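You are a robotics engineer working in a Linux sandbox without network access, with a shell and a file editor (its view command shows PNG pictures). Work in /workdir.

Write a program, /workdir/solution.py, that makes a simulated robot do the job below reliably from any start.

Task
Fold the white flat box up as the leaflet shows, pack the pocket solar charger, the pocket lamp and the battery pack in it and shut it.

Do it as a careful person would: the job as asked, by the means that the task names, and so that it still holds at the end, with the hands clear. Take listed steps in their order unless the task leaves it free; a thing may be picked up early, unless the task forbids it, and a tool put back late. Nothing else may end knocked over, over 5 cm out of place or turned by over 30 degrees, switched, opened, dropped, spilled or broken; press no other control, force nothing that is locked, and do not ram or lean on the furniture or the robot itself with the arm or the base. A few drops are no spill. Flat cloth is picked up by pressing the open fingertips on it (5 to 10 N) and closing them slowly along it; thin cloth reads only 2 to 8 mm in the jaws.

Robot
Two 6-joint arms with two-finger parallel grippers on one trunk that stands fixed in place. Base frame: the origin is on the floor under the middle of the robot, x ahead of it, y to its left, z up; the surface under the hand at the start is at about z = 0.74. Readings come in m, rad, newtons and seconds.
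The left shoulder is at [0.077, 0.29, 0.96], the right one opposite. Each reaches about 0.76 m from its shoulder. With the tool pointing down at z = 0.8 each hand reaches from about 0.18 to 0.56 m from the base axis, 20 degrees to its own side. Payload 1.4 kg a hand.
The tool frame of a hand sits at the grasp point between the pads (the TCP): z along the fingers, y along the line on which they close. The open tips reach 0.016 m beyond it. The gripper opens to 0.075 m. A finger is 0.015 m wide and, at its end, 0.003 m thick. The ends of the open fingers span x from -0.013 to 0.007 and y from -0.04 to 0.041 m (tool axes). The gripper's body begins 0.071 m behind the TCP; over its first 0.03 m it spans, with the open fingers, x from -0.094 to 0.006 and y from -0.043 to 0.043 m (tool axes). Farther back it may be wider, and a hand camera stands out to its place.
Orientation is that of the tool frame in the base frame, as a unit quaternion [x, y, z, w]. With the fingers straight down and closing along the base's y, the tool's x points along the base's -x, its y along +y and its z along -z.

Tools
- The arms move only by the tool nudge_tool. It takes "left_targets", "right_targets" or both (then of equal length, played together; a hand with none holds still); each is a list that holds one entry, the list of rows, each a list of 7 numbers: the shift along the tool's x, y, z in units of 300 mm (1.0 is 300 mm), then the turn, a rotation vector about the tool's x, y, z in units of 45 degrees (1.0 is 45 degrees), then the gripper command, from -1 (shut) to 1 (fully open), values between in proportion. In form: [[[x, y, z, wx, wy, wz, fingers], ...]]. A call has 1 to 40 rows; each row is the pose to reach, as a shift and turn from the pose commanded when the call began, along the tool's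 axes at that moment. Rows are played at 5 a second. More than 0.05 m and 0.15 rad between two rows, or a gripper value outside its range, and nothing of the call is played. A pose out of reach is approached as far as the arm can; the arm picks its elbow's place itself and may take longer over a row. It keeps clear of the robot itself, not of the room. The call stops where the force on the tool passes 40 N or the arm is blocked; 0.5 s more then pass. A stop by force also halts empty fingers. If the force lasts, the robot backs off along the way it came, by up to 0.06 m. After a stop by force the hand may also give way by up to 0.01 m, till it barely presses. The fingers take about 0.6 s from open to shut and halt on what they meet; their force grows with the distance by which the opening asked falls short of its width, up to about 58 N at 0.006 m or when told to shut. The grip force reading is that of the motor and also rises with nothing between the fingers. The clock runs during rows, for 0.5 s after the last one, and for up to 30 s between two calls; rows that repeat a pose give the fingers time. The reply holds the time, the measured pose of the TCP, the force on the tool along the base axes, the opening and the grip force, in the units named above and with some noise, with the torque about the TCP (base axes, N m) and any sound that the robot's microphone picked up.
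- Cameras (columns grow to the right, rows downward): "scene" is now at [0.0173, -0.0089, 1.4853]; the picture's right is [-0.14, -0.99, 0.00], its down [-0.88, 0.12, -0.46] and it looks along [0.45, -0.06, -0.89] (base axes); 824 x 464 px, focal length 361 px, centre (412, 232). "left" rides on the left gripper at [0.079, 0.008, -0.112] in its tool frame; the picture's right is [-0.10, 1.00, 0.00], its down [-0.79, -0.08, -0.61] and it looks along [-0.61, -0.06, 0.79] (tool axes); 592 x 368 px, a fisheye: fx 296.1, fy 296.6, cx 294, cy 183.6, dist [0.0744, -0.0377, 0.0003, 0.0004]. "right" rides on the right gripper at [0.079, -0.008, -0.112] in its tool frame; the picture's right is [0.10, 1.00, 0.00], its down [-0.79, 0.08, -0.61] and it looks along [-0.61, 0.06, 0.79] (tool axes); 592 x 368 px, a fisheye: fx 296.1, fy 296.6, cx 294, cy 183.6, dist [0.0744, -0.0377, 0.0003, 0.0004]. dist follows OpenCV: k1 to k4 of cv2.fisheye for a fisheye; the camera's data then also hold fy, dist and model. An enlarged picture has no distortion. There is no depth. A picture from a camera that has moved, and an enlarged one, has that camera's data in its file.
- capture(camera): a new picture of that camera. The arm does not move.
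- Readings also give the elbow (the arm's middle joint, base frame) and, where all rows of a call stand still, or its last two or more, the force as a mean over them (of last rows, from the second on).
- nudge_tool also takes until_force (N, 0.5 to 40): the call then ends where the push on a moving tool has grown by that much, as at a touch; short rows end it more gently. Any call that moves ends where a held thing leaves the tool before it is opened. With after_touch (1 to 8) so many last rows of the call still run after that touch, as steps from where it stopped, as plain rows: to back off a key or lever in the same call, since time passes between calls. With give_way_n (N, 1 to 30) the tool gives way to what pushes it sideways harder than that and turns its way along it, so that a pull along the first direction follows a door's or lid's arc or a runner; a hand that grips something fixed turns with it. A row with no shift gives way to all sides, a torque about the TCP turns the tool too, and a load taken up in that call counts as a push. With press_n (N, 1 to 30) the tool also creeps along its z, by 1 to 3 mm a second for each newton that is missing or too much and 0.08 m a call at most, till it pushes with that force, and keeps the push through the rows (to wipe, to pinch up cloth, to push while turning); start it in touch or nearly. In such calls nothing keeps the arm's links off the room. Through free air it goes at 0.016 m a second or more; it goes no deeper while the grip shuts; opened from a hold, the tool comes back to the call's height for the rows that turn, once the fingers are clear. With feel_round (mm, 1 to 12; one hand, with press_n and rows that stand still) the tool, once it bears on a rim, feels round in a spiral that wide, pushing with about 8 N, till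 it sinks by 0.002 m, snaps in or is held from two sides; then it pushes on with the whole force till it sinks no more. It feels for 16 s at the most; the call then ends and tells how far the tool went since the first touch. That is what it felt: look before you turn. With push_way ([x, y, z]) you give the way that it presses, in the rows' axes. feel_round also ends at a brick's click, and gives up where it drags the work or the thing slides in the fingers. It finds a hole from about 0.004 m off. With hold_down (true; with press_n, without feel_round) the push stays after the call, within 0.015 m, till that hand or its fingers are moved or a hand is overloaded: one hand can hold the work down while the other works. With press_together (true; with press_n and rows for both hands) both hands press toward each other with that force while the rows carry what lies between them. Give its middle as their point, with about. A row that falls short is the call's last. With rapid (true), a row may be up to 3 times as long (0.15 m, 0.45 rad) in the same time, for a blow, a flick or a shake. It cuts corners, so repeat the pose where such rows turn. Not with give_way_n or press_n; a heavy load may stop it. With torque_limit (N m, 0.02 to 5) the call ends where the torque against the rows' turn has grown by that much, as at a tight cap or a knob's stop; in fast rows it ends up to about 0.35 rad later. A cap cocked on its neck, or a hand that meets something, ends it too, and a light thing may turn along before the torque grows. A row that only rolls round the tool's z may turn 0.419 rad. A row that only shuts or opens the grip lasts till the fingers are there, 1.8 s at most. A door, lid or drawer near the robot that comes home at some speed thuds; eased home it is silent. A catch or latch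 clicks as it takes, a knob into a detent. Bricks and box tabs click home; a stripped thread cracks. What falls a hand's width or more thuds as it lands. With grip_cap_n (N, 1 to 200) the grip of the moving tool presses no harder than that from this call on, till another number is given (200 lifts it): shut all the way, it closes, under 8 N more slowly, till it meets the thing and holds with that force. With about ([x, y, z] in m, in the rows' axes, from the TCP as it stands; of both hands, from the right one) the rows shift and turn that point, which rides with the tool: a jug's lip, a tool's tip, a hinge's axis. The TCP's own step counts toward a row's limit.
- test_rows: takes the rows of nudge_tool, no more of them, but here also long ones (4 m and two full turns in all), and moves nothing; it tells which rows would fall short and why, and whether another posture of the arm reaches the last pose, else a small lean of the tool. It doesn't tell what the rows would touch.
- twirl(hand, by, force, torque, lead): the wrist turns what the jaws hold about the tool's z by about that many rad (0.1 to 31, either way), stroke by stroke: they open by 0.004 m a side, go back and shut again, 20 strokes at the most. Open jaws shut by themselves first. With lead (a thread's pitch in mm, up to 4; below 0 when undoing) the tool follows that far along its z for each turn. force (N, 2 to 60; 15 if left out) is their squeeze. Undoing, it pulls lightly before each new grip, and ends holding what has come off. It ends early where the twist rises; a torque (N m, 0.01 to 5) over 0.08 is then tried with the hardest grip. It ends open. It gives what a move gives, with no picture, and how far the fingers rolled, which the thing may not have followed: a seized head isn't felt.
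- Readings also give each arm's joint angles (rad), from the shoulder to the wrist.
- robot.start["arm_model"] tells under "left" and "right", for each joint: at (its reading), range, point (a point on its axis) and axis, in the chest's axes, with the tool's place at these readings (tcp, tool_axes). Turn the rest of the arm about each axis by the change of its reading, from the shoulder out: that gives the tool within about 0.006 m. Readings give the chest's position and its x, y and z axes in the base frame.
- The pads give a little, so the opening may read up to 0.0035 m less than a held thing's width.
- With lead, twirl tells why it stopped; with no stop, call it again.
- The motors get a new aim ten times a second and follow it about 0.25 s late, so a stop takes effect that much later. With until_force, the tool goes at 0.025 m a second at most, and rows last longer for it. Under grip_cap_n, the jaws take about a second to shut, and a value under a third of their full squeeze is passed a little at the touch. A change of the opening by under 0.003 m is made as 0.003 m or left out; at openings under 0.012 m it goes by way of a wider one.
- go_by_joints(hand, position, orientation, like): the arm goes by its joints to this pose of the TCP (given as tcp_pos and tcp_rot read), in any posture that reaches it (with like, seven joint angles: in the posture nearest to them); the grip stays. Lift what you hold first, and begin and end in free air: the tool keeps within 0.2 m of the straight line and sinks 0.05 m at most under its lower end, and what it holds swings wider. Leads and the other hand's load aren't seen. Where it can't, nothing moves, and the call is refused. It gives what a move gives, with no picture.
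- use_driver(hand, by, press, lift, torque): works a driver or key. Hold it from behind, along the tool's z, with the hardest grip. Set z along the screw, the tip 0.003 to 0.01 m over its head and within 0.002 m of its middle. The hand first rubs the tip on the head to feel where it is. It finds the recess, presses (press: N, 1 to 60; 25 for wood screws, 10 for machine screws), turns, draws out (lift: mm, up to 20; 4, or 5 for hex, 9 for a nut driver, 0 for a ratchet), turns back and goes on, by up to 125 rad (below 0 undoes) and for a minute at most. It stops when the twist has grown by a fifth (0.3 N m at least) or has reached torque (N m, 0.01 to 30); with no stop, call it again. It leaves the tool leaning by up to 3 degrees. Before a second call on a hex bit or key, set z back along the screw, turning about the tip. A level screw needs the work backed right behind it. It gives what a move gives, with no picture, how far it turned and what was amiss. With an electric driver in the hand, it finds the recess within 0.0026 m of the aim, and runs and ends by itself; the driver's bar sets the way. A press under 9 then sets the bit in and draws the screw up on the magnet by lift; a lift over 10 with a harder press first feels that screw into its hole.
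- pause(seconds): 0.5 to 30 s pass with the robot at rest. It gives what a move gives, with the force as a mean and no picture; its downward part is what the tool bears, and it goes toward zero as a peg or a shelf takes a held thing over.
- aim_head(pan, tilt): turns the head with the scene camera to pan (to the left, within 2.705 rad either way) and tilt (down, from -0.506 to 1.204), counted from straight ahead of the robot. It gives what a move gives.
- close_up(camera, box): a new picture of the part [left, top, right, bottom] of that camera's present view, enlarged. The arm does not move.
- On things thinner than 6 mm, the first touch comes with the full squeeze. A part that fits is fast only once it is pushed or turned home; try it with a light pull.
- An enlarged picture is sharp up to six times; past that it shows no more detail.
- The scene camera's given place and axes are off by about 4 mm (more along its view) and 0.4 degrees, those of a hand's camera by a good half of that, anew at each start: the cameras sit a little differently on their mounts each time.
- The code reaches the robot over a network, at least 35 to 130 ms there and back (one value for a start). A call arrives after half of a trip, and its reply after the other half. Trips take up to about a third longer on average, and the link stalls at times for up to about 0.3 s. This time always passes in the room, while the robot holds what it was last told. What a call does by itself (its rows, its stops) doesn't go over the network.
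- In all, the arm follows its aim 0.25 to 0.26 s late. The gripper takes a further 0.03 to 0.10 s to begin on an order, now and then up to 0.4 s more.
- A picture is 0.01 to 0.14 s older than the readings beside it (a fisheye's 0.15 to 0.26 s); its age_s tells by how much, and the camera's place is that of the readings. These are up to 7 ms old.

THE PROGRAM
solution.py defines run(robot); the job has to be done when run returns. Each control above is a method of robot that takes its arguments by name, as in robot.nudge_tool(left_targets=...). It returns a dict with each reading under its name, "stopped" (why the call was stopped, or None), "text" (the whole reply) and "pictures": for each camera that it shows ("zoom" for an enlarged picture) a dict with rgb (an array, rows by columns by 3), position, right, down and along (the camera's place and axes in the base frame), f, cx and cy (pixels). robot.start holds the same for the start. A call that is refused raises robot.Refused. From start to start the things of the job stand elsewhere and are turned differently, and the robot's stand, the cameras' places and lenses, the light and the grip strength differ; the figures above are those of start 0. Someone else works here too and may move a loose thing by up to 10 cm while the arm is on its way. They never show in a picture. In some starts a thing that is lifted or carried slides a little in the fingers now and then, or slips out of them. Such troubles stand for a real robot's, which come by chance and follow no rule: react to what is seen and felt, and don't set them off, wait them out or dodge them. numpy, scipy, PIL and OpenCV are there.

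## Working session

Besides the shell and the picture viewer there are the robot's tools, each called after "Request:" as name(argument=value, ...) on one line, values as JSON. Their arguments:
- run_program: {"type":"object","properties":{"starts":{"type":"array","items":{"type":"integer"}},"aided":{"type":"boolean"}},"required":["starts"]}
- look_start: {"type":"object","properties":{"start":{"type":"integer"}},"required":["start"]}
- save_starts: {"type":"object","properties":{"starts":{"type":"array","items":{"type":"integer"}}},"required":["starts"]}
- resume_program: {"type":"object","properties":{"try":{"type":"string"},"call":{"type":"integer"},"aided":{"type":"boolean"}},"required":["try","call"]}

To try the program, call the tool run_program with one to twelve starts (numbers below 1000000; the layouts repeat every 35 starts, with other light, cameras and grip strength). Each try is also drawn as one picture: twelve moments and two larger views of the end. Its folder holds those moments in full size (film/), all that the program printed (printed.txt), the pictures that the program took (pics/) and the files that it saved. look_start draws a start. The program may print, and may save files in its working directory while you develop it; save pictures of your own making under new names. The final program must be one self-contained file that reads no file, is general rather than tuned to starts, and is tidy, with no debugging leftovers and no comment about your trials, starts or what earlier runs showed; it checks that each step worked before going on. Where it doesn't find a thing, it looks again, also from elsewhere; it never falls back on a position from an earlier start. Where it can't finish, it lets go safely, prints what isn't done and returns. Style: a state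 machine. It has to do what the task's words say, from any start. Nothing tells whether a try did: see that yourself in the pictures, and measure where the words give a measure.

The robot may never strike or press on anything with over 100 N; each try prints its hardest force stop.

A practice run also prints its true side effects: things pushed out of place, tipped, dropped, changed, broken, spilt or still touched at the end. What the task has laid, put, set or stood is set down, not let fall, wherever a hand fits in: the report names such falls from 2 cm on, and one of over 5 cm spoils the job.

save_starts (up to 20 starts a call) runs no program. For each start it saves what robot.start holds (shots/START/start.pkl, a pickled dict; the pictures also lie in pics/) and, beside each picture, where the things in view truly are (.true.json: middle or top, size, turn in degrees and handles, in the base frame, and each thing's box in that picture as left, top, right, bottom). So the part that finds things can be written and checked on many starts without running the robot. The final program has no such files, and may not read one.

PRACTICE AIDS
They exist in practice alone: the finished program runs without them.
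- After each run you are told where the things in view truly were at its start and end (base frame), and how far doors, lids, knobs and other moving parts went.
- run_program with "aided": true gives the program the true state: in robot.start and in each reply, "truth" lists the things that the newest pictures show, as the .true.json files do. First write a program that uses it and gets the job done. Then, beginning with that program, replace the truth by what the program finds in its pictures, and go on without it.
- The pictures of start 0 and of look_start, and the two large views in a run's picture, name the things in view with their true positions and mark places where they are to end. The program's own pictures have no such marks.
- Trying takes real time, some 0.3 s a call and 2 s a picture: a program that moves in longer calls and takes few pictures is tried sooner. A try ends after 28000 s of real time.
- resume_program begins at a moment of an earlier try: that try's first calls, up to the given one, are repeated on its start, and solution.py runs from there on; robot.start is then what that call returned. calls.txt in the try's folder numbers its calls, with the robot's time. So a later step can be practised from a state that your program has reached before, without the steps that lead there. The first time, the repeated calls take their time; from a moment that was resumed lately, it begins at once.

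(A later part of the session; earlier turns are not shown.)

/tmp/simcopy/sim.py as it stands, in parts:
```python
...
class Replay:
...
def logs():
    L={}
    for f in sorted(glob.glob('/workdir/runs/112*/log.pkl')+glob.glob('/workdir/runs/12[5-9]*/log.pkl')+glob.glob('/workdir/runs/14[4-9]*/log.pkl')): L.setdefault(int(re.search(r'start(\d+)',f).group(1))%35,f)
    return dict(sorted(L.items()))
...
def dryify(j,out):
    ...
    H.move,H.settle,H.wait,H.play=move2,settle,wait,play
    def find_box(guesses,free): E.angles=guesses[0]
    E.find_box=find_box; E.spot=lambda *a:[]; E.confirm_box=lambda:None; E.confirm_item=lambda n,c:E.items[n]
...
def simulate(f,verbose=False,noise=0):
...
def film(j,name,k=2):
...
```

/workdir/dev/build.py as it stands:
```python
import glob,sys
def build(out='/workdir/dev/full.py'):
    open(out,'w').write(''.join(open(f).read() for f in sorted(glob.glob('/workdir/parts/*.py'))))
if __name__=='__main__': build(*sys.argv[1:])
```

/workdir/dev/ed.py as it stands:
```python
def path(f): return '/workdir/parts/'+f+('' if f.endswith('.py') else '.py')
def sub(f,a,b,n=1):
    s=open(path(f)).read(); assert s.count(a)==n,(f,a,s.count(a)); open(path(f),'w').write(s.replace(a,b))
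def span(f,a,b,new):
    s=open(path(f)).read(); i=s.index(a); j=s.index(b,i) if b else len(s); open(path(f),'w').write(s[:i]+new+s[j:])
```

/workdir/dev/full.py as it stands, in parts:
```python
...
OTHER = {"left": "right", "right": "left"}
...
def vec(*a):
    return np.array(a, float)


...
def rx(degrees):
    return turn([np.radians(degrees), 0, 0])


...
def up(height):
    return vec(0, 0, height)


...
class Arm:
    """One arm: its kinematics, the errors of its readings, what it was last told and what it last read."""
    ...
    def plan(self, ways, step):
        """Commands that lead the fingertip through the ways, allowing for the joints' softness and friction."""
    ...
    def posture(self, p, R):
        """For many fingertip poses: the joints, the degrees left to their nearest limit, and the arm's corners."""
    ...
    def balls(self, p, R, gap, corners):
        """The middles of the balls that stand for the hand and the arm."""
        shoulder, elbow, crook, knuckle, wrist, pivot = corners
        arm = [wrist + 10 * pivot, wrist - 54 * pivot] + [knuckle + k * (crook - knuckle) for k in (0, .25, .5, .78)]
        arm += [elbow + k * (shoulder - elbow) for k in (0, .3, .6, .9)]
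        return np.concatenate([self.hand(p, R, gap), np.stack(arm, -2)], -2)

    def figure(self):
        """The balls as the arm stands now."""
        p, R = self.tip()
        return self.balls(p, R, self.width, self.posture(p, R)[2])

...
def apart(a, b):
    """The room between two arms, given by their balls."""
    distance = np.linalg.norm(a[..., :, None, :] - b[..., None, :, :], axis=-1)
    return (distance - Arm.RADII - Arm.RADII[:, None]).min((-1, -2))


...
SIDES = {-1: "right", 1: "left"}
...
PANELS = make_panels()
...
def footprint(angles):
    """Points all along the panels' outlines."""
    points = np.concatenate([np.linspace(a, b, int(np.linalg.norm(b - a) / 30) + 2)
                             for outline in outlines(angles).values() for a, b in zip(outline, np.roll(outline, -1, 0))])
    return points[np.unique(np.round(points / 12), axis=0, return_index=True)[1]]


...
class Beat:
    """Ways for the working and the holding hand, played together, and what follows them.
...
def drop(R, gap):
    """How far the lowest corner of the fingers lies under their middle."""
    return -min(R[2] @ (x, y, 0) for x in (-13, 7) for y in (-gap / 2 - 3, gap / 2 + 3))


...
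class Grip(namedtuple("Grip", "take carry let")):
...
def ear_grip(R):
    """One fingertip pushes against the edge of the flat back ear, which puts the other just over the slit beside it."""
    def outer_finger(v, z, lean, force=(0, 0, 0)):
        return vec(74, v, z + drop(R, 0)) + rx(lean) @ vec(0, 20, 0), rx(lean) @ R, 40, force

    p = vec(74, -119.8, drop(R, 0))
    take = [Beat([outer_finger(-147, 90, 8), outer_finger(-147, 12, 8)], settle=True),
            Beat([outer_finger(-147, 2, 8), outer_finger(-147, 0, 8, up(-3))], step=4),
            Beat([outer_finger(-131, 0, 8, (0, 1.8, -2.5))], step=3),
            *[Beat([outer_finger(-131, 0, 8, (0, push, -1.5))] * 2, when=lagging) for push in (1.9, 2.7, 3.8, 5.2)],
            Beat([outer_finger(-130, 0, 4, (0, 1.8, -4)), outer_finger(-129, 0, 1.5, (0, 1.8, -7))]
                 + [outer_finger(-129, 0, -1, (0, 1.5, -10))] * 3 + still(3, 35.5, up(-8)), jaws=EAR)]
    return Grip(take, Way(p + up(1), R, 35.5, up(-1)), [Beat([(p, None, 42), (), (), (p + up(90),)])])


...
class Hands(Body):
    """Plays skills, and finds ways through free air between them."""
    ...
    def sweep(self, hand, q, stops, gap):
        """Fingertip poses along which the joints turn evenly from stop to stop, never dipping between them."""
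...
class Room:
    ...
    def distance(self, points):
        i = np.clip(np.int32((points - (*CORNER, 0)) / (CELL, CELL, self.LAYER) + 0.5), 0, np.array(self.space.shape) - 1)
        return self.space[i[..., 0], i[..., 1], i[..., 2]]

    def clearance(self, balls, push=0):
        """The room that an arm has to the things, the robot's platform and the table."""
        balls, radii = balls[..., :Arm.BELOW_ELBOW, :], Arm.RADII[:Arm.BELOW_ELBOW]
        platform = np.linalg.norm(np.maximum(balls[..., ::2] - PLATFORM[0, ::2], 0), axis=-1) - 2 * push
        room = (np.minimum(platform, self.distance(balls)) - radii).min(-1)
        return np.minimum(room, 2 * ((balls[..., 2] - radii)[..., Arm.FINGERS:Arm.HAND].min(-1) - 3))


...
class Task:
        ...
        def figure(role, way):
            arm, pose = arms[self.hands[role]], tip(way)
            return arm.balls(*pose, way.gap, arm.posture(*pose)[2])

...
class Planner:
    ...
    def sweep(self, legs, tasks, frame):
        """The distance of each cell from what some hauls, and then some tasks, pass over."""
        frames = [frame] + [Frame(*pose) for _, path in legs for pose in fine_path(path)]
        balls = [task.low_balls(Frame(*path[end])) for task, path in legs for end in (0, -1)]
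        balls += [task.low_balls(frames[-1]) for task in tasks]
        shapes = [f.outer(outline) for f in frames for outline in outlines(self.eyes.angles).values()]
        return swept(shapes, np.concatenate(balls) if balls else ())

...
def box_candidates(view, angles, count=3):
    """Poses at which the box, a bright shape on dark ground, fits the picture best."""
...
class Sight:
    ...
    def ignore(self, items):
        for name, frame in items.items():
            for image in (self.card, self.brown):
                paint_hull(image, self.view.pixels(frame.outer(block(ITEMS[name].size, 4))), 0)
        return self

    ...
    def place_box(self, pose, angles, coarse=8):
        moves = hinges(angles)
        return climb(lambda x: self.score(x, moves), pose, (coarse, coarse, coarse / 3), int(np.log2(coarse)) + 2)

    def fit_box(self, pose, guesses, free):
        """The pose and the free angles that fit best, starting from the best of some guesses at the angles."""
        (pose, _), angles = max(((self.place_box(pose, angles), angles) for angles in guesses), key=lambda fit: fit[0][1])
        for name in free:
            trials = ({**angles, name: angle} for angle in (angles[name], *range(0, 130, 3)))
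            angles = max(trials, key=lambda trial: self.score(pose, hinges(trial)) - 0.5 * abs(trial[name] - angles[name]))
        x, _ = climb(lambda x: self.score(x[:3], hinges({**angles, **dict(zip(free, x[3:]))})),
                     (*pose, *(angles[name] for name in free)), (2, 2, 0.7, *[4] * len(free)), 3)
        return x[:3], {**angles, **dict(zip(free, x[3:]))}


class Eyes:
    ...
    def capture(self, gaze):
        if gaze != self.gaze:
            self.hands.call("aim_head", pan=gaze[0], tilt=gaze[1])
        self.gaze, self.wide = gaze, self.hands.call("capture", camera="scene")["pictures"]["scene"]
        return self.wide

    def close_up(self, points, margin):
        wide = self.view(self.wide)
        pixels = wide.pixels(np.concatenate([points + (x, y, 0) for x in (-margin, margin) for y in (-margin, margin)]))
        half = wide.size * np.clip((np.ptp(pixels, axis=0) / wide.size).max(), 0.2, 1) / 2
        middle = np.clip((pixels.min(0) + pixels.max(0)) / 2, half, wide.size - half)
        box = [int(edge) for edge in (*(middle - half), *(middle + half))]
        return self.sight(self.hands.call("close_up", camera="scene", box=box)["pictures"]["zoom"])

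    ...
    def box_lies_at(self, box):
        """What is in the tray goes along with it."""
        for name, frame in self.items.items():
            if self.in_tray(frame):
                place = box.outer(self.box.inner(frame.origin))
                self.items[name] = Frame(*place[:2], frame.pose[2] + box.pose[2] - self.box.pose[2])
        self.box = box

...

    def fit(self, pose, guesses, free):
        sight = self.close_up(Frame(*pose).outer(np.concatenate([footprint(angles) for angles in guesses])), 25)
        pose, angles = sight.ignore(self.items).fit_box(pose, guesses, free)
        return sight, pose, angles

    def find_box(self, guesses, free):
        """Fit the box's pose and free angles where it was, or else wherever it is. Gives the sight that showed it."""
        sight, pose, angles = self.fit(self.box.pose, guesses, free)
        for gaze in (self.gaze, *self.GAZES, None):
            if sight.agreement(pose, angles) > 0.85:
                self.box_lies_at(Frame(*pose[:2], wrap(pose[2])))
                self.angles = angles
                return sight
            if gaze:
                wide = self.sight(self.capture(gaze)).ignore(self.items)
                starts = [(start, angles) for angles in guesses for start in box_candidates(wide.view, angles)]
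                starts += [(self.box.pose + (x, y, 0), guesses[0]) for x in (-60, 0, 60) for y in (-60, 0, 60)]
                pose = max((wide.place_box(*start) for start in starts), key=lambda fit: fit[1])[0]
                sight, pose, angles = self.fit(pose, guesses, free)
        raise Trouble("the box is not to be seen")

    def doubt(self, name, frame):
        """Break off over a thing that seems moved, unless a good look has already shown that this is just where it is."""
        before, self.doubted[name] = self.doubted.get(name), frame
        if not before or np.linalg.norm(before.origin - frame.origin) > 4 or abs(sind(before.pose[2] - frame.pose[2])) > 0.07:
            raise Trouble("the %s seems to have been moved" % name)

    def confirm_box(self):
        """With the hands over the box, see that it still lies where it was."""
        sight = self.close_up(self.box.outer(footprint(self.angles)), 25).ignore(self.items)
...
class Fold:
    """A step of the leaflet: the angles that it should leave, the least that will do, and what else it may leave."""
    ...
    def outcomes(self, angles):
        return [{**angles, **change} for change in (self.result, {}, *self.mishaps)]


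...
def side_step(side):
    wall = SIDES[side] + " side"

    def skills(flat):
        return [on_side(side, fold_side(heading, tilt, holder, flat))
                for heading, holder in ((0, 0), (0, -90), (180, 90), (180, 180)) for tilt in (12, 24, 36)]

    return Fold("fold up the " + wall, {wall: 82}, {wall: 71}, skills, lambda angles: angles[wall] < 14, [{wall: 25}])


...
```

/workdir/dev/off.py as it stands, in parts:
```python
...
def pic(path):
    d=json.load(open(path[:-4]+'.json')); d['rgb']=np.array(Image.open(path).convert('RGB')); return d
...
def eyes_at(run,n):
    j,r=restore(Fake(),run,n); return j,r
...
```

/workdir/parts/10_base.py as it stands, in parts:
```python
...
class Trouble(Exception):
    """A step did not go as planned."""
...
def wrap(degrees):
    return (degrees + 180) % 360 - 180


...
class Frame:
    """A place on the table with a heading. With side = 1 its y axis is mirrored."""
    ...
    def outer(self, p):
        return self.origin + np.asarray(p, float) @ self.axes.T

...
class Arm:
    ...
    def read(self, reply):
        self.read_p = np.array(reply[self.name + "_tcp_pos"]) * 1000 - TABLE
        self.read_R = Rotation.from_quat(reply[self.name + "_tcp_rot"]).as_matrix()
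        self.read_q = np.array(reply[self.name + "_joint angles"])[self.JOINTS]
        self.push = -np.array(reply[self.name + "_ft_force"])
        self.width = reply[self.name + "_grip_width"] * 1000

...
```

```bash
cd /workdir; grep -B3 -A5 "40 N" runs/121_start106/trace.txt runs/127_start144/trace.txt runs/146_start158/trace.txt | cut -c1-200 | sed 's/runs.//;s/.trace.txt//'; grep cal runs/14[0-9]*/trace.txt runs/15*/trace.txt | grep ')\]' | grep "), (" | cut -c1-260 | tail -8
```

```text
121_start106:   STOP 333 stopped in row 4 (right hand): the force on the tool passed its limit at 40 N (the reading
121_start106-   STOP 334 stopped in row 13 (left hand): the held thing left the tool; the commanded pose is now the
121_start106-   STOP 335 stopped in row 14 (left hand): the held thing left the tool; the commanded pose is now the
121_start106-   TEXT 337 heard: click, click
--
127_start144-  confirm battery pack [7.5 0.  0.5]
127_start144-  0 #161 r(-354 79 51) F(-4 3 0) w9.7  
127_start144-  1 #162 r(-350 76 21) F(-2 1 -6) w9.7  
127_start144:   STOP 163 stopped in row 7 (right hand): the force on the tool passed its limit at 40 N (the reading
127_start144-  0 #165 r(-265 -31 75) F(0 -0 1) w9.7  
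127_start144-  agree #167 0.94
127_start144-  seen #170 [ 445.  -303.5 -121.2]  
127_start144-== Dr:b(560,-60) #170 t248 [ 445.  -303.5 -121.2] 
127_start144-  0 #174 r(-349 69 49) F(-0 1 -0) w9.9  
--
127_start144-  confirm battery pack [8.  3.2 2. ]
127_start144-  0 #204 r(-357 74 50) F(-2 2 0) w9.9  
127_start144-  1 #205 r(-353 75 20) F(-2 2 -7) w9.9  
127_start144:   STOP 206 stopped in row 7 (right hand): the force on the tool passed its limit at 40 N (the reading
127_start144-  0 #208 r(-266 -30 76) F(1 -0 1) w9.9  
127_start144-  agree #210 0.94
127_start144-  seen #213 [ 445.  -303.5 -121.2]  
127_start144-== Dr:b(560,-60) #213 t313 [ 445.  -303.5 -121.2] 
127_start144-  0 #217 r(-350 70 49) F(-4 3 -0) w10.3  
--
127_start144-  confirm battery pack [6.2 2.8 2. ]
127_start144-  0 #373 r(-354 71 50) F(-1 1 0) w9.9  
127_start144-  1 #374 r(-349 74 22) F(2 -1 -5) w9.9  
127_start144:   STOP 375 stopped in row 7 (right hand): the force on the tool passed its limit at 40 N (the reading
127_start144-  0 #377 r(-265 -31 74) F(-0 -1 -0) w9.9  
127_start144-  agree #379 0.94
127_start144-  seen #382 [ 445.  -303.5 -121.2]  
127_start144-== Dr:b(560,-60) #382 t564 [ 445.  -303.5 -121.2] 
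127_start144-  0 #386 r(-348 68 43) F(-2 2 -0) w9.4  
--
127_start144-  confirm battery pack [7.  1.8 2.5]
127_start144-  0 #444 r(-354 75 54) F(-2 1 -1) w10.1  
127_start144-  1 #445 r(-348 75 20) F(1 0 -6) w10.1  
127_start144:   STOP 446 stopped in row 7 (right hand): the force on the tool passed its limit at 40 N (the reading
127_start144-  0 #448 r(-264 -30 74) F(0 -0 0) w10.1  
127_start144-  agree #450 0.94
127_start144-  seen #453 [ 445.  -303.5 -121.2]  
127_start144-== Dr:b(580,-80) #453 t670 [ 445.  -303.5 -121.2] 
127_start144-  0 #457 r(-350 69 50) F(1 1 1) w9.9  
--
127_start144-  confirm battery pack [7.5 2.8 3. ]
127_start144-  0 #529 r(-355 74 51) F(-4 3 -0) w9.0  
127_start144-  1 #530 r(-352 73 21) F(1 -1 -5) w9.0  
127_start144:   STOP 531 stopped in row 7 (right hand): the force on the tool passed its limit at 40 N (the reading
127_start144-  0 #533 r(-259 -4 73) F(0 -0 0) w9.0  
127_start144-  agree #535 0.94
127_start144-  seen #538 [ 445.  -303.5 -121.2]  
127_start144-== Dr:b(560,-60) #538 t796 [ 445.  -303.5 -121.2] 
127_start144-  0 #542 r(-350 70 51) F(0 -0 -0) w10.3  
127_start144-  confirm battery pack [8.  0.5 0.5]
127_start144-  0 #544 r(-353 78 49) F(-4 3 0) w10.3  
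127_start144-  1 #545 r(-353 78 21) F(-0 -0 -7) w10.3  
127_start144:   STOP 546 stopped in row 7 (right hand): the force on the tool passed its limit at 40 N (the reading
127_start144-  0 #548 r(-266 -29 73) F(2 -2 2) w10.3  
127_start144-  agree #550 0.94
127_start144-  seen #553 [ 445.  -303.5 -121.2]  
127_start144-== Dr:b(580,-80) #553 t819 [ 445.  -303.5 -121.2] 
127_start144-  0 #557 r(-350 69 48) F(-1 1 0) w9.7  
--
127_start144-  confirm battery pack [7.  4.5 3. ]
127_start144-  0 #741 r(-357 74 53) F(-2 1 0) w10.1  
127_start144-  1 #742 r(-355 70 21) F(-2 1 -6) w10.1  
127_start144:   STOP 743 stopped in row 7 (right hand): the force on the tool passed its limit at 40 N (the reading
127_start144-  0 #745 r(-258 -3 75) F(-1 0 1) w10.1  
127_start144-  agree #747 0.94
127_start144-  seen #750 [ 445.  -303.5 -121.2]  
127_start144-== Dr:b(560,-60) #750 t1113 [ 445.  -303.5 -121.2] 
127_start144-  0 #754 r(-350 71 51) F(2 -3 0) w10.3  
--
127_start144-  confirm battery pack [8.5 2.5 1. ]
127_start144-  0 #770 r(-357 76 52) F(-1 1 -0) w10.3  
127_start144-  1 #771 r(-353 75 21) F(1 -1 -6) w10.3  
127_start144:   STOP 772 stopped in row 7 (right hand): the force on the tool passed its limit at 40 N (the reading
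127_start144-  0 #774 r(-265 -30 74) F(-0 0 1) w10.3  
127_start144-  agree #776 0.94
127_start144-  seen #779 [ 445.  -303.5 -121.2]  
127_start144-== Dr:b(580,-80) #779 t1157 [ 445.  -303.5 -121.2] 
127_start144-  0 #783 r(-349 68 45) F(-1 0 -0) w9.2  
--
146_start158-== ls/l5 #203 t366 [415.5 -80.  -36.7] 16
146_start158-  agree #208 0.90
146_start158-  0 #208 l(72 126 14) F(1 0 1) w39.5  
146_start158:   STOP 209 stopped in row 4 (left hand): the force on the tool passed its limit at 40 N (the readings
146_start158-  1 #210 l(68 125 3) F(2 -0 -6) w39.5  
146_start158-  2 #211 l(69 120 3) F(1 -2 -3) w39.8  
146_start158-  3 #212 l(68 117 2) F(1 -1 -8) w35.1  
146_start158-TROUBLE #212 the left jaws read 35.1 mm
146_start158-== recover #212
runs/146_start158/trace.txt:cal [(9, array([-0.3,  1. ,  0.5, -0.6, -0.8, -0.3]), array([-10.9,  -2.8,   0.3]), '0.68'), (9, array([-0. ,  0.9,  0.4, -0.7, -1.4,  0.5]), array([-7.1, -6.7, -1.1]), '0.83')]
runs/152_start161/trace.txt:cal [(9, array([ 0.3,  0.6,  0.1,  3.1,  0.1, -1. ]), array([24.1,  6.1, -0.8]), '0.60'), (9, array([-0.2,  0.4,  0.3,  2.2,  0.6, -1.5]), array([17.1,  7.5, -3.7]), '1.03')]
runs/152_start172/trace.txt:cal [(9, array([ 0.8,  0.7, -0.5, -1.5,  3.1,  2.7]), array([ 4. , -4.1, -2.3]), '0.81'), (9, array([-0.1, -0. ,  0.4, -0.6,  1.8, -0.2]), array([ 2.5,  0.1, -3.9]), '0.79')]
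```

```bash
cd /workdir; cat parts/28_view.py | sed -n '95,202p'
```

```text
    a, b, c = (fall[np.arange(len(best)), best + k] for k in (-1, 0, 1))
    return steps[best + 2] + 0.5 * np.clip(0.5 * (a - c) / np.minimum(a - 2 * b + c, -1e-3), -1, 1), b > 0.09 * white


def align(view, box, hidden, doubt, reaches, by=np.zeros(6)):
    """Move a camera until the blank's rim lies on its picture. Gives the move, its weight and the share that fits."""
    grey = cv2.GaussianBlur(np.float32(view.rgb.min(2)), (0, 0), 0.6)
    rim, outward = box.outer(RIM), RIM_NORMALS @ box.axes.T
    rim = rim - np.outer(((view.place - rim) * outward).sum(1) > 0, up(0.6 * THICKNESS))
    prior, steps = np.diag(np.repeat(doubt, 3) ** -2.0), np.repeat((0.1, 1e-4), 3)
    for reach in reaches:
        now = view.moved(by)
        pixels = now.pixels(rim)
        normals = (now.pixels(rim + np.cross(up(1), outward)) - pixels)[:, ::-1] * (-1, 1)
        normals /= np.linalg.norm(normals, axis=1, keepdims=True) + 1e-9
        offsets, found = edge_offsets(grey, pixels, normals, reach)
        seen = view.shows(pixels) & (sample(hidden, pixels) == 0)
        J = np.array([((view.moved(by + d).pixels(rim) - pixels) * normals).sum(1) for d in np.diag(steps)]).T / steps
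        change = np.zeros(6)
        for slack in (3, 3, 3, 1, 1, 1, 1, 1):
            miss = offsets - J @ change
            weights = (seen & found) / (1 + (miss / max(0.25 * slack * reach, 0.4)) ** 2) ** 2
            weight = J.T @ (J * weights[:, None])
            change = np.linalg.solve(weight + prior, J.T @ (weights * offsets) - prior @ by)
        by = by + change
    return by, weight + prior, (seen & found & (abs(miss) < 1)).sum() / max(seen.sum(), 0.3 * len(rim))


class Calibration:
    """Learns the errors of one arm's readings from its camera's pictures of the flat blank."""

    DOUBT = np.r_[np.radians((1, 1.5, 1.5, 3, 3, 3)), 12, 12, 8, np.radians((1, 1, 1)), 2, 2, 2.5, np.radians((.3, .3, .3))]
    SCATTER = np.r_[0.7, 0.7, 0.7, np.radians((0.2, 0.2, 0.2))]
    OWN_FINGERS = vec((9, -7, 2), (9, 7, 2), (9, 48, -85), (9, -48, -85), (-15, -7, 2), (-15, 7, 2), (-60, 30, -45), (-60, -30, -45))

    def __init__(self, arm, picture):
        view = View(picture)
        self.arm, self.sightings, self.tables = arm, [], []
        self.lens = view.at(arm.read_R.T @ (view.place - arm.read_p) - TIP, arm.read_R.T @ view.axes)
        corners = self.lens.pixels(self.OWN_FINGERS)
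        corners = np.r_[corners, corners * (1, 0) + (0, view.size[1])]
        self.hidden = paint_hull(np.zeros(view.rgb.shape[:2], np.uint8), corners, 1)

    def camera(self, q, errors):
        p, R = self.arm.true_tip(q, errors)
        return p + R @ (self.lens.place + errors[12:15]), R @ turn(errors[15:]) @ self.lens.axes

    def miss(self, q, errors, place, axes):
        p, R = self.camera(q, errors)
        return np.r_[p - place, turn_of(R @ axes.T)]

    def forget(self):
        self.sightings, self.tables = [], []
        self.adopt(np.zeros(18))

    def adopt(self, errors):
        self.arm.errors = errors
        self.arm.aim = Way(*self.arm.true_tip(self.arm.q), *self.arm.aim[2:])

    def poses(self, box, room, other, count=9):
        """Poses that show much of the blank and together tell the most about the errors, nearest first."""
        draw, arm = np.random.default_rng(0).uniform, self.arm
        p = box.origin + draw((-250, -330, 80), (200, 330, 170), (12000, 3))
        R = Rotation.from_euler("XZY", draw((-45, 0, -15), (45, 360, 45), p.shape), True).as_matrix() @ rx(180)
        q, joints, corners = arm.posture(p, R)
        balls = arm.balls(p, R, 0, corners)
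        good = np.flatnonzero((joints > 6) & (room.clearance(balls) > 35) & (balls[..., 2].min(1) > 60))
        good = good[apart(balls[good], other) > 50]
        rim = (box.outer(RIM[::8]) - p[good, None]) @ R[good]
        pixels = self.lens.pixels(rim)
        seen = self.lens.shows(pixels, 15) & (sample(self.hidden, pixels) == 0)
        good = good[np.argsort(-(seen * np.minimum(1, 330 / np.linalg.norm(rim - self.lens.place, axis=-1)) ** 2).sum(1))[:120]]
        slopes = {i: np.array([self.miss(q[i], e, *self.camera(q[i], np.zeros(18))) for e in np.diag(self.DOUBT / 100)])
                  * 100 / self.SCATTER for i in good}
        known, chosen = np.eye(18), []
        while slopes and len(chosen) < count:
            chosen.append(max(slopes, key=lambda i: np.linalg.slogdet(known + slopes[i] @ slopes[i].T)[1]))
            slope = slopes.pop(chosen[-1])
            known += slope @ slope.T
        here = arm.q
        while chosen:
            i = min(chosen, key=lambda i: abs(q[i] - here).max())
            here = q[i]
            chosen.remove(i)
            yield Way(p[i], R[i], 0)

    def view(self, picture):
        """The picture from where the camera truly was, and the joints' readings at that time."""
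        view = View(picture)
        R = view.axes @ self.lens.axes.T
        q = self.arm.inverse(view.place - R @ (self.lens.place + TIP), R, self.arm.read_q)[0]
        return view.at(*self.camera(q, self.arm.errors)), q

    def add(self, picture, box):
        view, q = self.view(picture)
        turns = itertools.product((0, -0.07, 0.07), (0, -0.07, 0.07)) if len(self.sightings) < 3 else [(0, 0)]
        fits = [align(view, box, self.hidden, (30, 0.15), (30, 22, 15, 10, 6, 4, 2.5, 2),
                      np.r_[0, 0, 0, view.axes[:, :2] @ start]) for start in turns]
        by, weight, share = max(fits, key=lambda fit: fit[2])
        if share > 0.45:
            view, spread = view.moved(by), np.linalg.inv(weight) + np.diag(self.SCATTER ** 2)
            self.sightings.append((q, view.place, view.axes, np.linalg.inv(np.linalg.cholesky(spread))))
            self.adopt(optimize.least_squares(self.misses, self.arm.errors / self.DOUBT, loss="soft_l1").x * self.DOUBT)
            self.tables.append(colours(view, box)[0])

    def misses(self, scaled):
        return np.concatenate([scaled] + [whiten @ self.miss(q, scaled * self.DOUBT, place, axes)
                                          for q, place, axes, whiten in self.sightings])
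```

```bash
cd /workdir; cat > dev/t0.py <<'E'
import re,glob
for f in sorted(glob.glob('/workdir/runs/1[2-5]*/trace.txt')):
    L=open(f).read().split('\n')
    for i,l in enumerate(L):
        m=re.match(r'== ([lr])s/([lr])\d+ .*\] (\d+)',l)
        if m:
            seg=[]
            for k in L[i+1:i+14]:
                mm=re.match(r'\s+(\d+) #\d+ [lr]\((\S+) (\S+) (\S+)\) F\(.*?\) w(\S+)',k)
                if k.startswith('=='): break
                if mm and 30<float(mm[5])<42 and len(seg)<6 and int(mm[4])<19: seg.append('%s,%s,%s w%s'%mm.groups()[1:])
            print(f[14:26],m[1],m[2],m[3],' | '.join(seg[:5]))
E
python3 dev/t0.py
```

```text
131_start144 l r 5 75,127,18 w40.5 | 79,125,4 w40.3 | 78,111,4 w40.5 | 79,109,1 w38.4 | 76,116,10 w38.4
131_start144 r l 4 74,-127,18 w39.8 | 78,-128,3 w39.8 | 77,-120,3 w40.0 | 79,-118,0 w38.4 | 75,-120,10 w38.4
146_start158 r r 17 73,-127,18 w39.8 | 68,-129,5 w39.8 | 67,-112,6 w39.8 | 66,-112,1 w38.5 | 72,-120,11 w38.5
146_start158 l l 16 74,127,18 w40.3 | 70,126,3 w40.0 | 71,121,5 w40.6 | 69,118,3 w35.9
146_start158 l l 16 71,128,4 w39.8 | 72,123,4 w40.0 | 70,120,2 w35.4
146_start158 l l 16 72,126,14 w39.5 | 68,125,3 w39.5 | 69,120,3 w39.8 | 68,117,2 w35.1
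146_start158 l l 22 73,127,18 w40.3 | 69,127,4 w40.3 | 71,120,4 w40.3 | 69,118,2 w35.9
148_start158 l l 16 70,126,4 w40.3 | 71,114,4 w40.3 | 69,113,-0 w38.5 | 73,119,10 w38.5 | 73,119,10 w38.5
152_start161 r r 17 71,-128,17 w40.4 | 68,-130,4 w40.4 | 65,-112,4 w40.4 | 63,-113,-1 w38.4 | 70,-110,18 w38.4
152_start161 l l 16 73,126,17 w40.4 | 70,126,4 w40.4 | 70,119,5 w40.8 | 71,114,5 w40.4 | 69,110,-0 w38.4
152_start172 l r 5 76,128,16 w39.4 | 82,132,3 w39.4 | 82,127,2 w39.7 | 78,110,4 w39.7 | 80,108,-0 w38.4
152_start172 r l 4 75,-128,17 w40.0 | 81,-129,3 w40.0 | 83,-114,3 w40.0 | 83,-114,-1 w38.4 | 77,-108,17 w34.6
152_start172 r l 4 74,-128,17 w39.7 | 82,-130,3 w39.7 | 82,-107,3 w39.7 | 81,-106,1 w35.8
152_start172 r l 4 75,-127,18 w39.7 | 79,-130,3 w39.4 | 83,-111,3 w39.7 | 84,-110,-1 w38.4 | 76,-109,18 w38.4
152_start172 r l 4 
```

```bash
cd /workdir/dev; cat > t0.py <<'E'
from ed import *
sub('20_skills','''        return vec(74, v, z + drop(R, 0)) + rx(lean) @ vec(0, 20, 0), rx(lean) @ R, 40, force''',
'''        return vec(74 + 12 * R[0, 2], v, z + drop(R, 0)) + rx(lean) @ vec(0, 20, 0), rx(lean) @ R, 40, force''')
sub('20_skills','''Beat([outer_finger(-147, 2, 8), outer_finger(-147, 0, 8, up(-3))], step=4),''',
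'''Beat([outer_finger(-147, 0, 8, up(-push)) for push in range(4)], step=4),''')
sub('50_job','''    return Fold("fold up the " + wall, {wall: 82}, {wall: 71}, skills, lambda angles: angles[wall] < 14, [{wall: 25}])''',
'''    return Fold("fold up the " + wall, {wall: 82, **dict.fromkeys(ears, -12)}, {wall: 71, **dict.fromkeys(ears, -45)},
                skills, lambda angles: angles[wall] < 14, [{wall: 25}])''')
sub('50_job','''    wall = SIDES[side] + " side"
''','''    wall, *ears = (SIDES[side] + part for part in (" side", " front ear", " back ear"))
''')
sub('40_see','''for angle in (angles[name], *range(0, 130, 3)))''','''for angle in (angles[name], *range(-30 * ("ear" in name), 130, 3)))''')
span('40_see','    def find_box(','    def doubt(','''    def find_box(self, guesses, free):
        """Fit the box's pose and free angles where it was, or else wherever it is. Gives the sight that showed it."""
        pose, fits = self.box.pose, []
        for gaze in (None, self.gaze, *self.GAZES):
            if gaze:
                wide = self.sight(self.capture(gaze)).ignore(self.items)
                starts = [(start, angles) for angles in guesses for start in box_candidates(wide.view, angles)]
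                starts += [(self.box.pose + (x, y, 0), guesses[0]) for x in (-60, 0, 60) for y in (-60, 0, 60)]
                pose = max((wide.place_box(*start) for start in starts), key=lambda fit: fit[1])[0]
            sight = self.close_up(Frame(*pose).outer(np.concatenate([footprint(angles) for angles in guesses])), 25)
            pose, angles = sight.ignore(self.items).fit_box(pose, guesses, free)
            if gaze and not sight.agreement(pose, angles) > 0.85:
                pose, angles = sight.fit_box(pose, [angles], [name for name in PANELS if abs(angles[name]) > 8])
            fits.append((np.nan_to_num(sight.agreement(pose, angles)), sight, pose, angles))
            if fits[-1][0] > 0.85:
                break
        agreement, sight, pose, angles = max(fits, key=lambda fit: fit[0])
        if agreement < 0.78:
            raise Trouble("the box is not to be seen")
        self.box_lies_at(Frame(*pose[:2], wrap(pose[2])))
        self.angles = angles
        return sight

''')
span('40_see','    def fit(self, pose, guesses, free):','    def find_box(','')
E
python3 t0.py; cd ..; python3 dev/build.py; cat dev/off.py; cat dev/sim.py; cat dev/bg.sh
```

```text
"""offline vision tests on a run's pictures"""
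from dj import *
import json,glob
from PIL import Image
def pic(path):
    d=json.load(open(path[:-4]+'.json')); d['rgb']=np.array(Image.open(path).convert('RGB')); return d
class Fake:
    class Refused(Exception): pass
    def __init__(s): s.start={}
def eyes_at(run,n):
    j,r=restore(Fake(),run,n); return j,r
def truth_of(path):
    return {SHORT[k]:t['now'] for t in json.load(open(path[:-4]+'.true.json')) for k in [t['name'].replace('white flat box ','')] if k in SHORT}
"""offline run of the job on a recorded survey, with perfect execution"""
from hz import *
import glob,time,re
class Replay:
    class Refused(Exception): pass
    def __init__(s,f): s.start,s.log=pickle.load(open(f,'rb')); s.i=0
    def __getattr__(s,name):
        def f(**kw):
            if name=='close_up':
                L=[(sum(abs(a-b) for a,b in zip(k['box'],kw['box'])),i) for i,(n,k,r) in enumerate(s.log) if n==name and i>=s.i-2]; return s.log[min(L)[1]][2]
            while s.log[s.i][0]!=name: s.i+=1
            s.i+=1; return s.log[s.i-1][2]
        return f
def logs():
    L={}
    for f in sorted(glob.glob('/workdir/runs/112*/log.pkl')+glob.glob('/workdir/runs/12[5-9]*/log.pkl')+glob.glob('/workdir/runs/14[4-9]*/log.pkl')): L.setdefault(int(re.search(r'start(\d+)',f).group(1))%35,f)
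    return dict(sorted(L.items()))
def surveyed(f):
    j=Job(Replay(f)); j.survey(); return j
def dryify(j,out):
    H,E=j.hands,j.eyes; H.rows=0; H.worst={}
    def move(ways,step=45):
        path={}
        for h,w in ways.items():
            if not w: continue
            a=H.arms[h]; cmds,st=a.plan(w,step); a.aim,a.q,a.heading=st; a.told=cmds[-1][:2]; a.gap=a.width=cmds[-1][2]
            a.read_p,a.read_R=a.chain(a.q)[:2]; a.read_q=a.q; path[h]=cmds
        n=max(map(len,path.values())); S={}; H.rows+=n+3
        for h,a in H.arms.items():
            c=path.get(h) or [(*a.told,0)]; c=c+c[-1:]*(n-len(c)); R=np.array([x[1] for x in c]); p=np.array([x[0] for x in c])+R@TIP
            q,m,co=a.posture(p,R); S[h]=a.balls(p,R,40,co); x=(E.room.distance(S[h][:,:17])-Arm.RADII[:17]).min()
            if h in path and x<0: out.append('!room%s%.0f'%(h[0],x))
        d=apart(S['left'],S['right']).min()
        if d<0: out.append('!arms%.0f'%d)
    def settle(h): H.rows+=7
    def wait(t): H.rows+=5*t
    def play(beats,w,check=None):
        H.clicked=True; Hands.play(H,[Beat(*b.ways,b.step,b.settle,b.wait,None,b.leave,None if b.when is lagging else b.when) for b in beats],w)
        for b in beats:
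            if b.jaws and b.jaws[0]>20: H.arms[w].width=b.jaws[0]+3
    def move2(ways,step=45):
        w={h:a.width for h,a in H.arms.items()}; g={h:a.gap for h,a in H.arms.items()}; move(ways,step)
        for h,a in H.arms.items():
            if a.gap==g[h]: a.width=w[h]
    H.move,H.settle,H.wait,H.play=move2,settle,wait,play
    def find_box(guesses,free): E.angles=guesses[0]
    E.find_box=find_box; E.spot=lambda *a:[]; E.confirm_box=lambda:None; E.confirm_item=lambda n,c:E.items[n]
    j.uncalibrated=[]
def simulate(f,verbose=False,noise=0):
    j=surveyed(f); out=[]; dryify(j,out); state=j.choose; t0=time.time(); j.trace=[]; rng=np.random.default_rng(noise)
    try:
        while state:
            name=state.__name__; box=j.eyes.box; items=dict(j.eyes.items)
            if name=='haul': out.append('H%s(%.0f,%.0f,%.0f)'%(j.task.worker[0],*j.path[-1]))
            if name=='shift': out.append('S%s%d:%s(%.0f,%.0f)'%(j.task.worker[0],j.task.grip.slant(),j.item[0],*j.target.pose[:2]))
            if name in('fold','pack'): out.append('%s%.0f'%(''.join(w[0] for w in j.step.name.split()[-2:] if w!='the'),j.planner.ease(j.task,box.pose)[0]))
            if name in('haul','shift','fold','pack'): j.trace.append((out[-1],box,dict(j.eyes.angles),items))
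            state=state()
            if name in('haul','fold'):
                if noise: j.eyes.box_lies_at(Frame(*(j.eyes.box.pose+rng.normal(0,(3,3,1.2)))))
        ok=all(s.done(j.eyes) for st in j.stages for s in st)
    except Trouble as e: out.append('TROUBLE in %s: %s'%(state.__name__,e)); ok=False
    j.trace.append(('end',j.eyes.box,j.eyes.angles,dict(j.eyes.items)))
    return j,'%s %.0fs cpu%.0f %s'%('ok' if ok else 'FAIL',j.hands.rows/5,time.time()-t0,' '.join(out))
def base(j):
    v=j.eyes.view(j.eyes.wide); R=j.eyes.room; im=sample(v.rgb,v.pixels(PLAN)).copy(); h=(R.space==0).sum(-1)*20
    im[R.taken]=im[R.taken]*0.4+np.stack([150+0*h,h*0.5,0*h],-1)[R.taken]; im[abs(R.inside)<6]=(0,255,0); return im
def film(j,name,k=2):
    b=base(j); ims=[]
    for tag,box,angles,items in j.trace:
        im=cv2.resize(b//2,None,fx=k,fy=k)
        for o in outlines(angles).values(): cv2.polylines(im,[np.int32(cells(box.outer(o))*k)],True,(255,255,255))
        for n,f in items.items(): paint_hull(im,cells(f.outer(block(ITEMS[n].size)))*k,tuple(255*c for c in ITEMS[n].colour))
        im=im[50*k:190*k,60*k:280*k][::-1,::-1].copy(); cv2.putText(im,tag,(2,14),0,0.5,(0,255,255)); ims.append(im)
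    while len(ims)%4: ims.append(ims[0]*0)
    cv2.imwrite(name,np.vstack([np.hstack(ims[i:i+4]) for i in range(0,len(ims),4)])[:,:,::-1])
def one(a):
    j,txt=simulate(logs()[a[0]],noise=a[1]); film(j,'/workdir/pics/plan%d.png'%a[0]); return '%d %s'%(a[0],txt)
if __name__=='__main__':
    from multiprocessing import Pool
    noise=int(os.environ.get('N',0)); cv2.setNumThreads(1)
    with Pool(2) as p:
        for t in p.imap(one,[(k,noise) for k in (list(map(int,sys.argv[1:])) or logs())]): print(t,flush=True)
#!/bin/bash
# offline planner check on a frozen copy, one core
rm -rf /tmp/simcopy; mkdir /tmp/simcopy; cd /workdir/dev; cp full.py sim.py /tmp/simcopy/; sed "s#sys.path.insert(0,'/workdir/dev')#sys.path.insert(0,'/tmp/simcopy')#" hz.py > /tmp/simcopy/hz.py
cd /tmp/simcopy; sed -i 's/Pool(2)/Pool(1)/' sim.py; OMP_NUM_THREADS=1 nohup nice -n 15 python3 sim.py "$@" > /tmp/sim.txt 2>&1 &
```

```bash
cd /workdir/dev; ls ../runs/152_start172/ck; cat > t1.py <<'E'
from off import *
j,r=eyes_at('152_start172',235); E=j.eyes
st=side_step(-1)
for name,ang,step in (('288',{**E.angles,'left front ear':-10,'left back ear':-10},st),('288',E.angles,st)):
    s=E.sight(pic('/workdir/runs/152_start172/pics/%s_zoom.png'%name)).ignore(E.items)
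    t=time.time(); pose,a=s.fit_box(E.box.pose,step.outcomes(ang),list(step.least)); print(pose,{k:round(v) for k,v in a.items() if v},s.agreement(pose,a),time.time()-t)
    t=time.time(); pose,a=s.fit_box(pose,[a],[n for n in PANELS if abs(a[n])>8]); print(pose,{k:round(v) for k,v in a.items() if v},s.agreement(pose,a),time.time()-t)
j,r=eyes_at('152_start172',118); E=j.eyes; step=side_step(1)
s=E.sight(pic('/workdir/runs/152_start172/pics/174_zoom.png')).ignore(E.items)
pose,a=s.fit_box(E.box.pose,step.outcomes(E.angles),list(step.least)); print(pose,{k:round(v) for k,v in a.items() if v},s.agreement(pose,a))
E
python3 t1.py; timeout 200 python3 sim.py 19
```

```text
104.pkl
118.pkl
147.pkl
163.pkl
191.pkl
205.pkl
235.pkl
71.pkl
88.pkl
room.pkl
[ 473.  -200.   157.8] {'right side': 85, 'right front ear': -20, 'right back ear': -20, 'left side': 83, 'left front ear': -10, 'left back ear': -10} 0.8933817884014946 0.25635814666748047
[ 474.  -200.   158.2] {'right side': 86, 'right front ear': -20, 'right back ear': -21, 'left side': 82, 'left front ear': -10, 'left back ear': -10} 0.9058033670718681 0.38708996772766113
[ 474.  -201.   157.5] {'right side': 84, 'right front ear': -22, 'right back ear': -19, 'left side': 83} 0.8675971331572991 0.2792930603027344
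[ 474.  -201.   157.5] {'right side': 84, 'right front ear': -22, 'right back ear': -19, 'left side': 83} 0.8675971331572991 0.2207651138305664
[ 483.5 -166.5  158.7] {'left side': 84, 'left front ear': -10, 'left back ear': -10} 0.9305351726836905
19 FAIL 737s cpu32 Hl(441,-52,-20) rs10 ls12 Hl(421,-92,30) le11 Hl(441,-32,-40) re10 Sl30:b(620,200) Hr(421,-92,70) li7 f20 Sr15:s(280,-420) lw12 Hr(361,-92,110) rw10 sc20 l20 bp20 Hr(401,28,90) l14 TROUBLE in fold: the right hand cannot reach [ 294. -384.  290.]
```

```bash
cd /workdir/dev; cat > t1.py <<'E'
from sim import *
import full,traceback
orig=Hands.route
def route(s,hand,goal,over=110):
    w=orig(s,hand,goal,over); a=s.arms[hand]
    try: a.plan(w,45)
    except Trouble as e:
        print(e, 'from',a.aim.p,'to',goal.p,np.degrees(a.q).round())
        for x in w:
            q,m,_=a.posture(x.p,x.R); print(x.p.round(),np.degrees(q).round(),m.round(1))
        print(np.degrees(a.limits).round().T)
    return w
Hands.route=route
print(simulate(logs()[19])[1])
E
timeout 200 python3 t1.py
```

```text
the right hand cannot reach [ 294. -384.  290.] from [425.1 -72.2 120. ] to [ 250.  -464.9  190. ] [13. 45. 81. 51. 42. 11.]
[425. -72. 120.] [13. 45. 81. 51. 42. 11.] 23.6
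[ 427. -107.  156.] [ 9. 39. 81. 58. 45.  9.] 23.7
[ 421. -141.  191.] [ 5. 33. 81. 64. 48.  8.] 23.7
[ 408. -174.  224.] [ 1. 27. 81. 71. 51.  7.] 17.2
[ 388. -205.  256.] [-3. 21. 81. 77. 54.  5.] 10.6
[ 377. -256.  263.] [-9. 17. 82. 80. 60.  4.] 7.6
[ 357. -304.  271.] [-16.  13.  83.  83.  66.   3.] 4.6
[ 329. -347.  280.] [-22.   9.  84.  86.  72.   2.] 1.5
[ 294. -384.  290.] [-29.   5.  85.  89.  78.   1.] -1.5
[ 289. -407.  265.] [-32.   5.  90.  84.  81.   0.] 3.9
[ 279. -429.  239.] [-35.   5.  96.  79.  84.  -0.] 9.3
[ 266. -448.  214.] [-38.   5. 101.  73.  87.  -0.] 14.7
[ 250. -465.  190.] [-41.   6. 106.  68.  90.  -1.] 20.1
[ 250. -465.  190.] [-41.   6. 106.  68.  90.  -1.] 20.1
[[-148.  -88.    2.  -88.    2. -118.]
 [ 173.  118.  175.   88.  178.  118.]]
FAIL 737s cpu33 Hl(441,-52,-20) rs10 ls12 Hl(421,-92,30) le11 Hl(441,-32,-40) re10 Sl30:b(620,200) Hr(421,-92,70) li7 f20 Sr15:s(280,-420) lw12 Hr(361,-92,110) rw10 sc20 l20 bp20 Hr(401,28,90) l14 TROUBLE in fold: the right hand cannot reach [ 294. -384.  290.]
```

```bash
cd /workdir/dev; cat > t1.py <<'E'
from sim import *
import full,traceback
orig=Hands.route
def route(s,hand,goal,over=110):
    w=orig(s,hand,goal,over); a=s.arms[hand]
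    try: a.plan(w,45)
    except Trouble as e:
        other=s.arms[OTHER[hand]].figure(); print(s.arms[OTHER[hand]].aim.p)
        first=a.q
        ways=[a.aim]+s.sweep(hand,first,[goal],goal.gap)
        p, R = np.array([w.p for w in ways]), np.array([w.R for w in ways])
        _, joints, corners = a.posture(p, R); balls = a.balls(p, R, 50, corners)
        print(p.round(),apart(balls,other).round(),joints.round(),s.room.clearance(balls).round(),(s.room.distance(balls)-Arm.RADII).argmin(1))
    return w
Hands.route=route
j,t=simulate(logs()[19]); film(j,'/workdir/pics/plan19.png')
E
timeout 200 python3 t1.py; cat ../parts/29_room.py
```

```text
[319.4  17.2  53. ]
[[ 425.  -72.  120.]
 [ 436. -131.  128.]
 [ 437. -191.  136.]
 [ 427. -250.  144.]
 [ 407. -306.  152.]
 [ 378. -357.  161.]
 [ 341. -401.  170.]
 [ 298. -437.  180.]
 [ 250. -465.  190.]] [ 88. 113. 149. 190. 228. 236. 240. 243. 246.] [24. 25. 27. 28. 29. 26. 24. 22. 20.] [ 47.  -7. -43. -38. -38. -13.  24.  70.  87.] [15 14 14  8  9  9  7  7  9]


# ---------------------------------------------------------------------------------------------------- the room

CELL, CORNER = 5, vec(-100, -1000)
PLAN = np.stack(np.meshgrid(np.arange(-100, 1000, CELL), np.arange(-1000, 600, CELL), 0.0, indexing="ij"), -1)[:, :, 0]
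PLATFORM = vec((170, -410, 125), (170, 410, 125), (-200, 410, 125), (-200, -410, 125))


def cells(points):
    """Places as pixels of a picture of the table from above."""
    return (points[..., 1::-1] - CORNER[::-1]) / CELL


def lookup(field, points):
    i = np.clip(np.int32((points[..., :2] - CORNER) / CELL + 0.5), 0, np.array(field.shape[:2]) - 1)
    return field[i[..., 0], i[..., 1]]


def empty_plan():
    return np.zeros(PLAN.shape[:2], np.uint8)


def distance_from(mask):
    return cv2.distanceTransform(np.uint8(mask == 0), cv2.DIST_L2, 5) * CELL


def tones(rgb, blur=0.8):
    """The logarithm of the brightness, and how much bluer than red each pixel is."""
    r, g, b = np.moveaxis(np.log(cv2.GaussianBlur(np.float32(rgb), (0, 0), blur) + 8), -1, 0)
    return np.stack([(r + g + b) / 3, b - r], -1)


class Room:
    """The table top, and the things on and behind it that must not be touched."""

    LAYER, TALLEST = 20, 280

    def __init__(self, sights, loose):
        bare = np.any([sight.bare_table() for sight in sights], 0)
        eye, movable = sights[0].view, empty_plan()
        self.in_view = distance_from(~sights[0].in_view())
        for shape in loose:
            paint_hull(movable, cells(eye.shade(shape)), 1)
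        movable = distance_from(movable) < 13
        covered = paint_hull(empty_plan(), cells(eye.shade(PLATFORM)), 1) > 0
        solid = ndimage.binary_opening(bare, np.ones((4, 4)))
        labels, _ = ndimage.label(solid | movable)
        hull = cv2.convexHull(np.float32(PLAN[solid & np.isin(labels, labels[movable])][:, :2]))[:, 0]
        top = paint(empty_plan(), cells(hull), 1)
        self.inside = distance_from(1 - top) - distance_from(top)
        behind = np.zeros_like(bare)
        for a, b in zip(hull, np.roll(hull, -1, 0)):
            outward = unit(b - a)[::-1] * (1, -1)
            if outward @ unit(a + b) > 0.75 and np.linalg.norm(b - a) > 60:
                behind |= (PLAN[..., :2] - a) @ outward > 0
        bare = ndimage.binary_dilation(bare) | movable | covered
        self.taken = column = ~bare & ((self.inside > 12) | behind)
        layers = []
        for z in range(0, 2 * self.TALLEST, self.LAYER):
            layers.append(column & (z <= self.TALLEST))
            column = column & ~lookup(bare, eye.shade(PLAN + up(z + self.LAYER / 2)))
        self.space = ndimage.distance_transform_edt(~np.stack(layers, -1), (CELL, CELL, self.LAYER)).astype(np.float32)

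    def distance(self, points):
        i = np.clip(np.int32((points - (*CORNER, 0)) / (CELL, CELL, self.LAYER) + 0.5), 0, np.array(self.space.shape) - 1)
        return self.space[i[..., 0], i[..., 1], i[..., 2]]

    def clearance(self, balls, push=0):
        """The room that an arm has to the things, the robot's platform and the table."""
        balls, radii = balls[..., :Arm.BELOW_ELBOW, :], Arm.RADII[:Arm.BELOW_ELBOW]
        platform = np.linalg.norm(np.maximum(balls[..., ::2] - PLATFORM[0, ::2], 0), axis=-1) - 2 * push
        room = (np.minimum(platform, self.distance(balls)) - radii).min(-1)
        return np.minimum(room, 2 * ((balls[..., 2] - radii)[..., Arm.FINGERS:Arm.HAND].min(-1) - 3))
```

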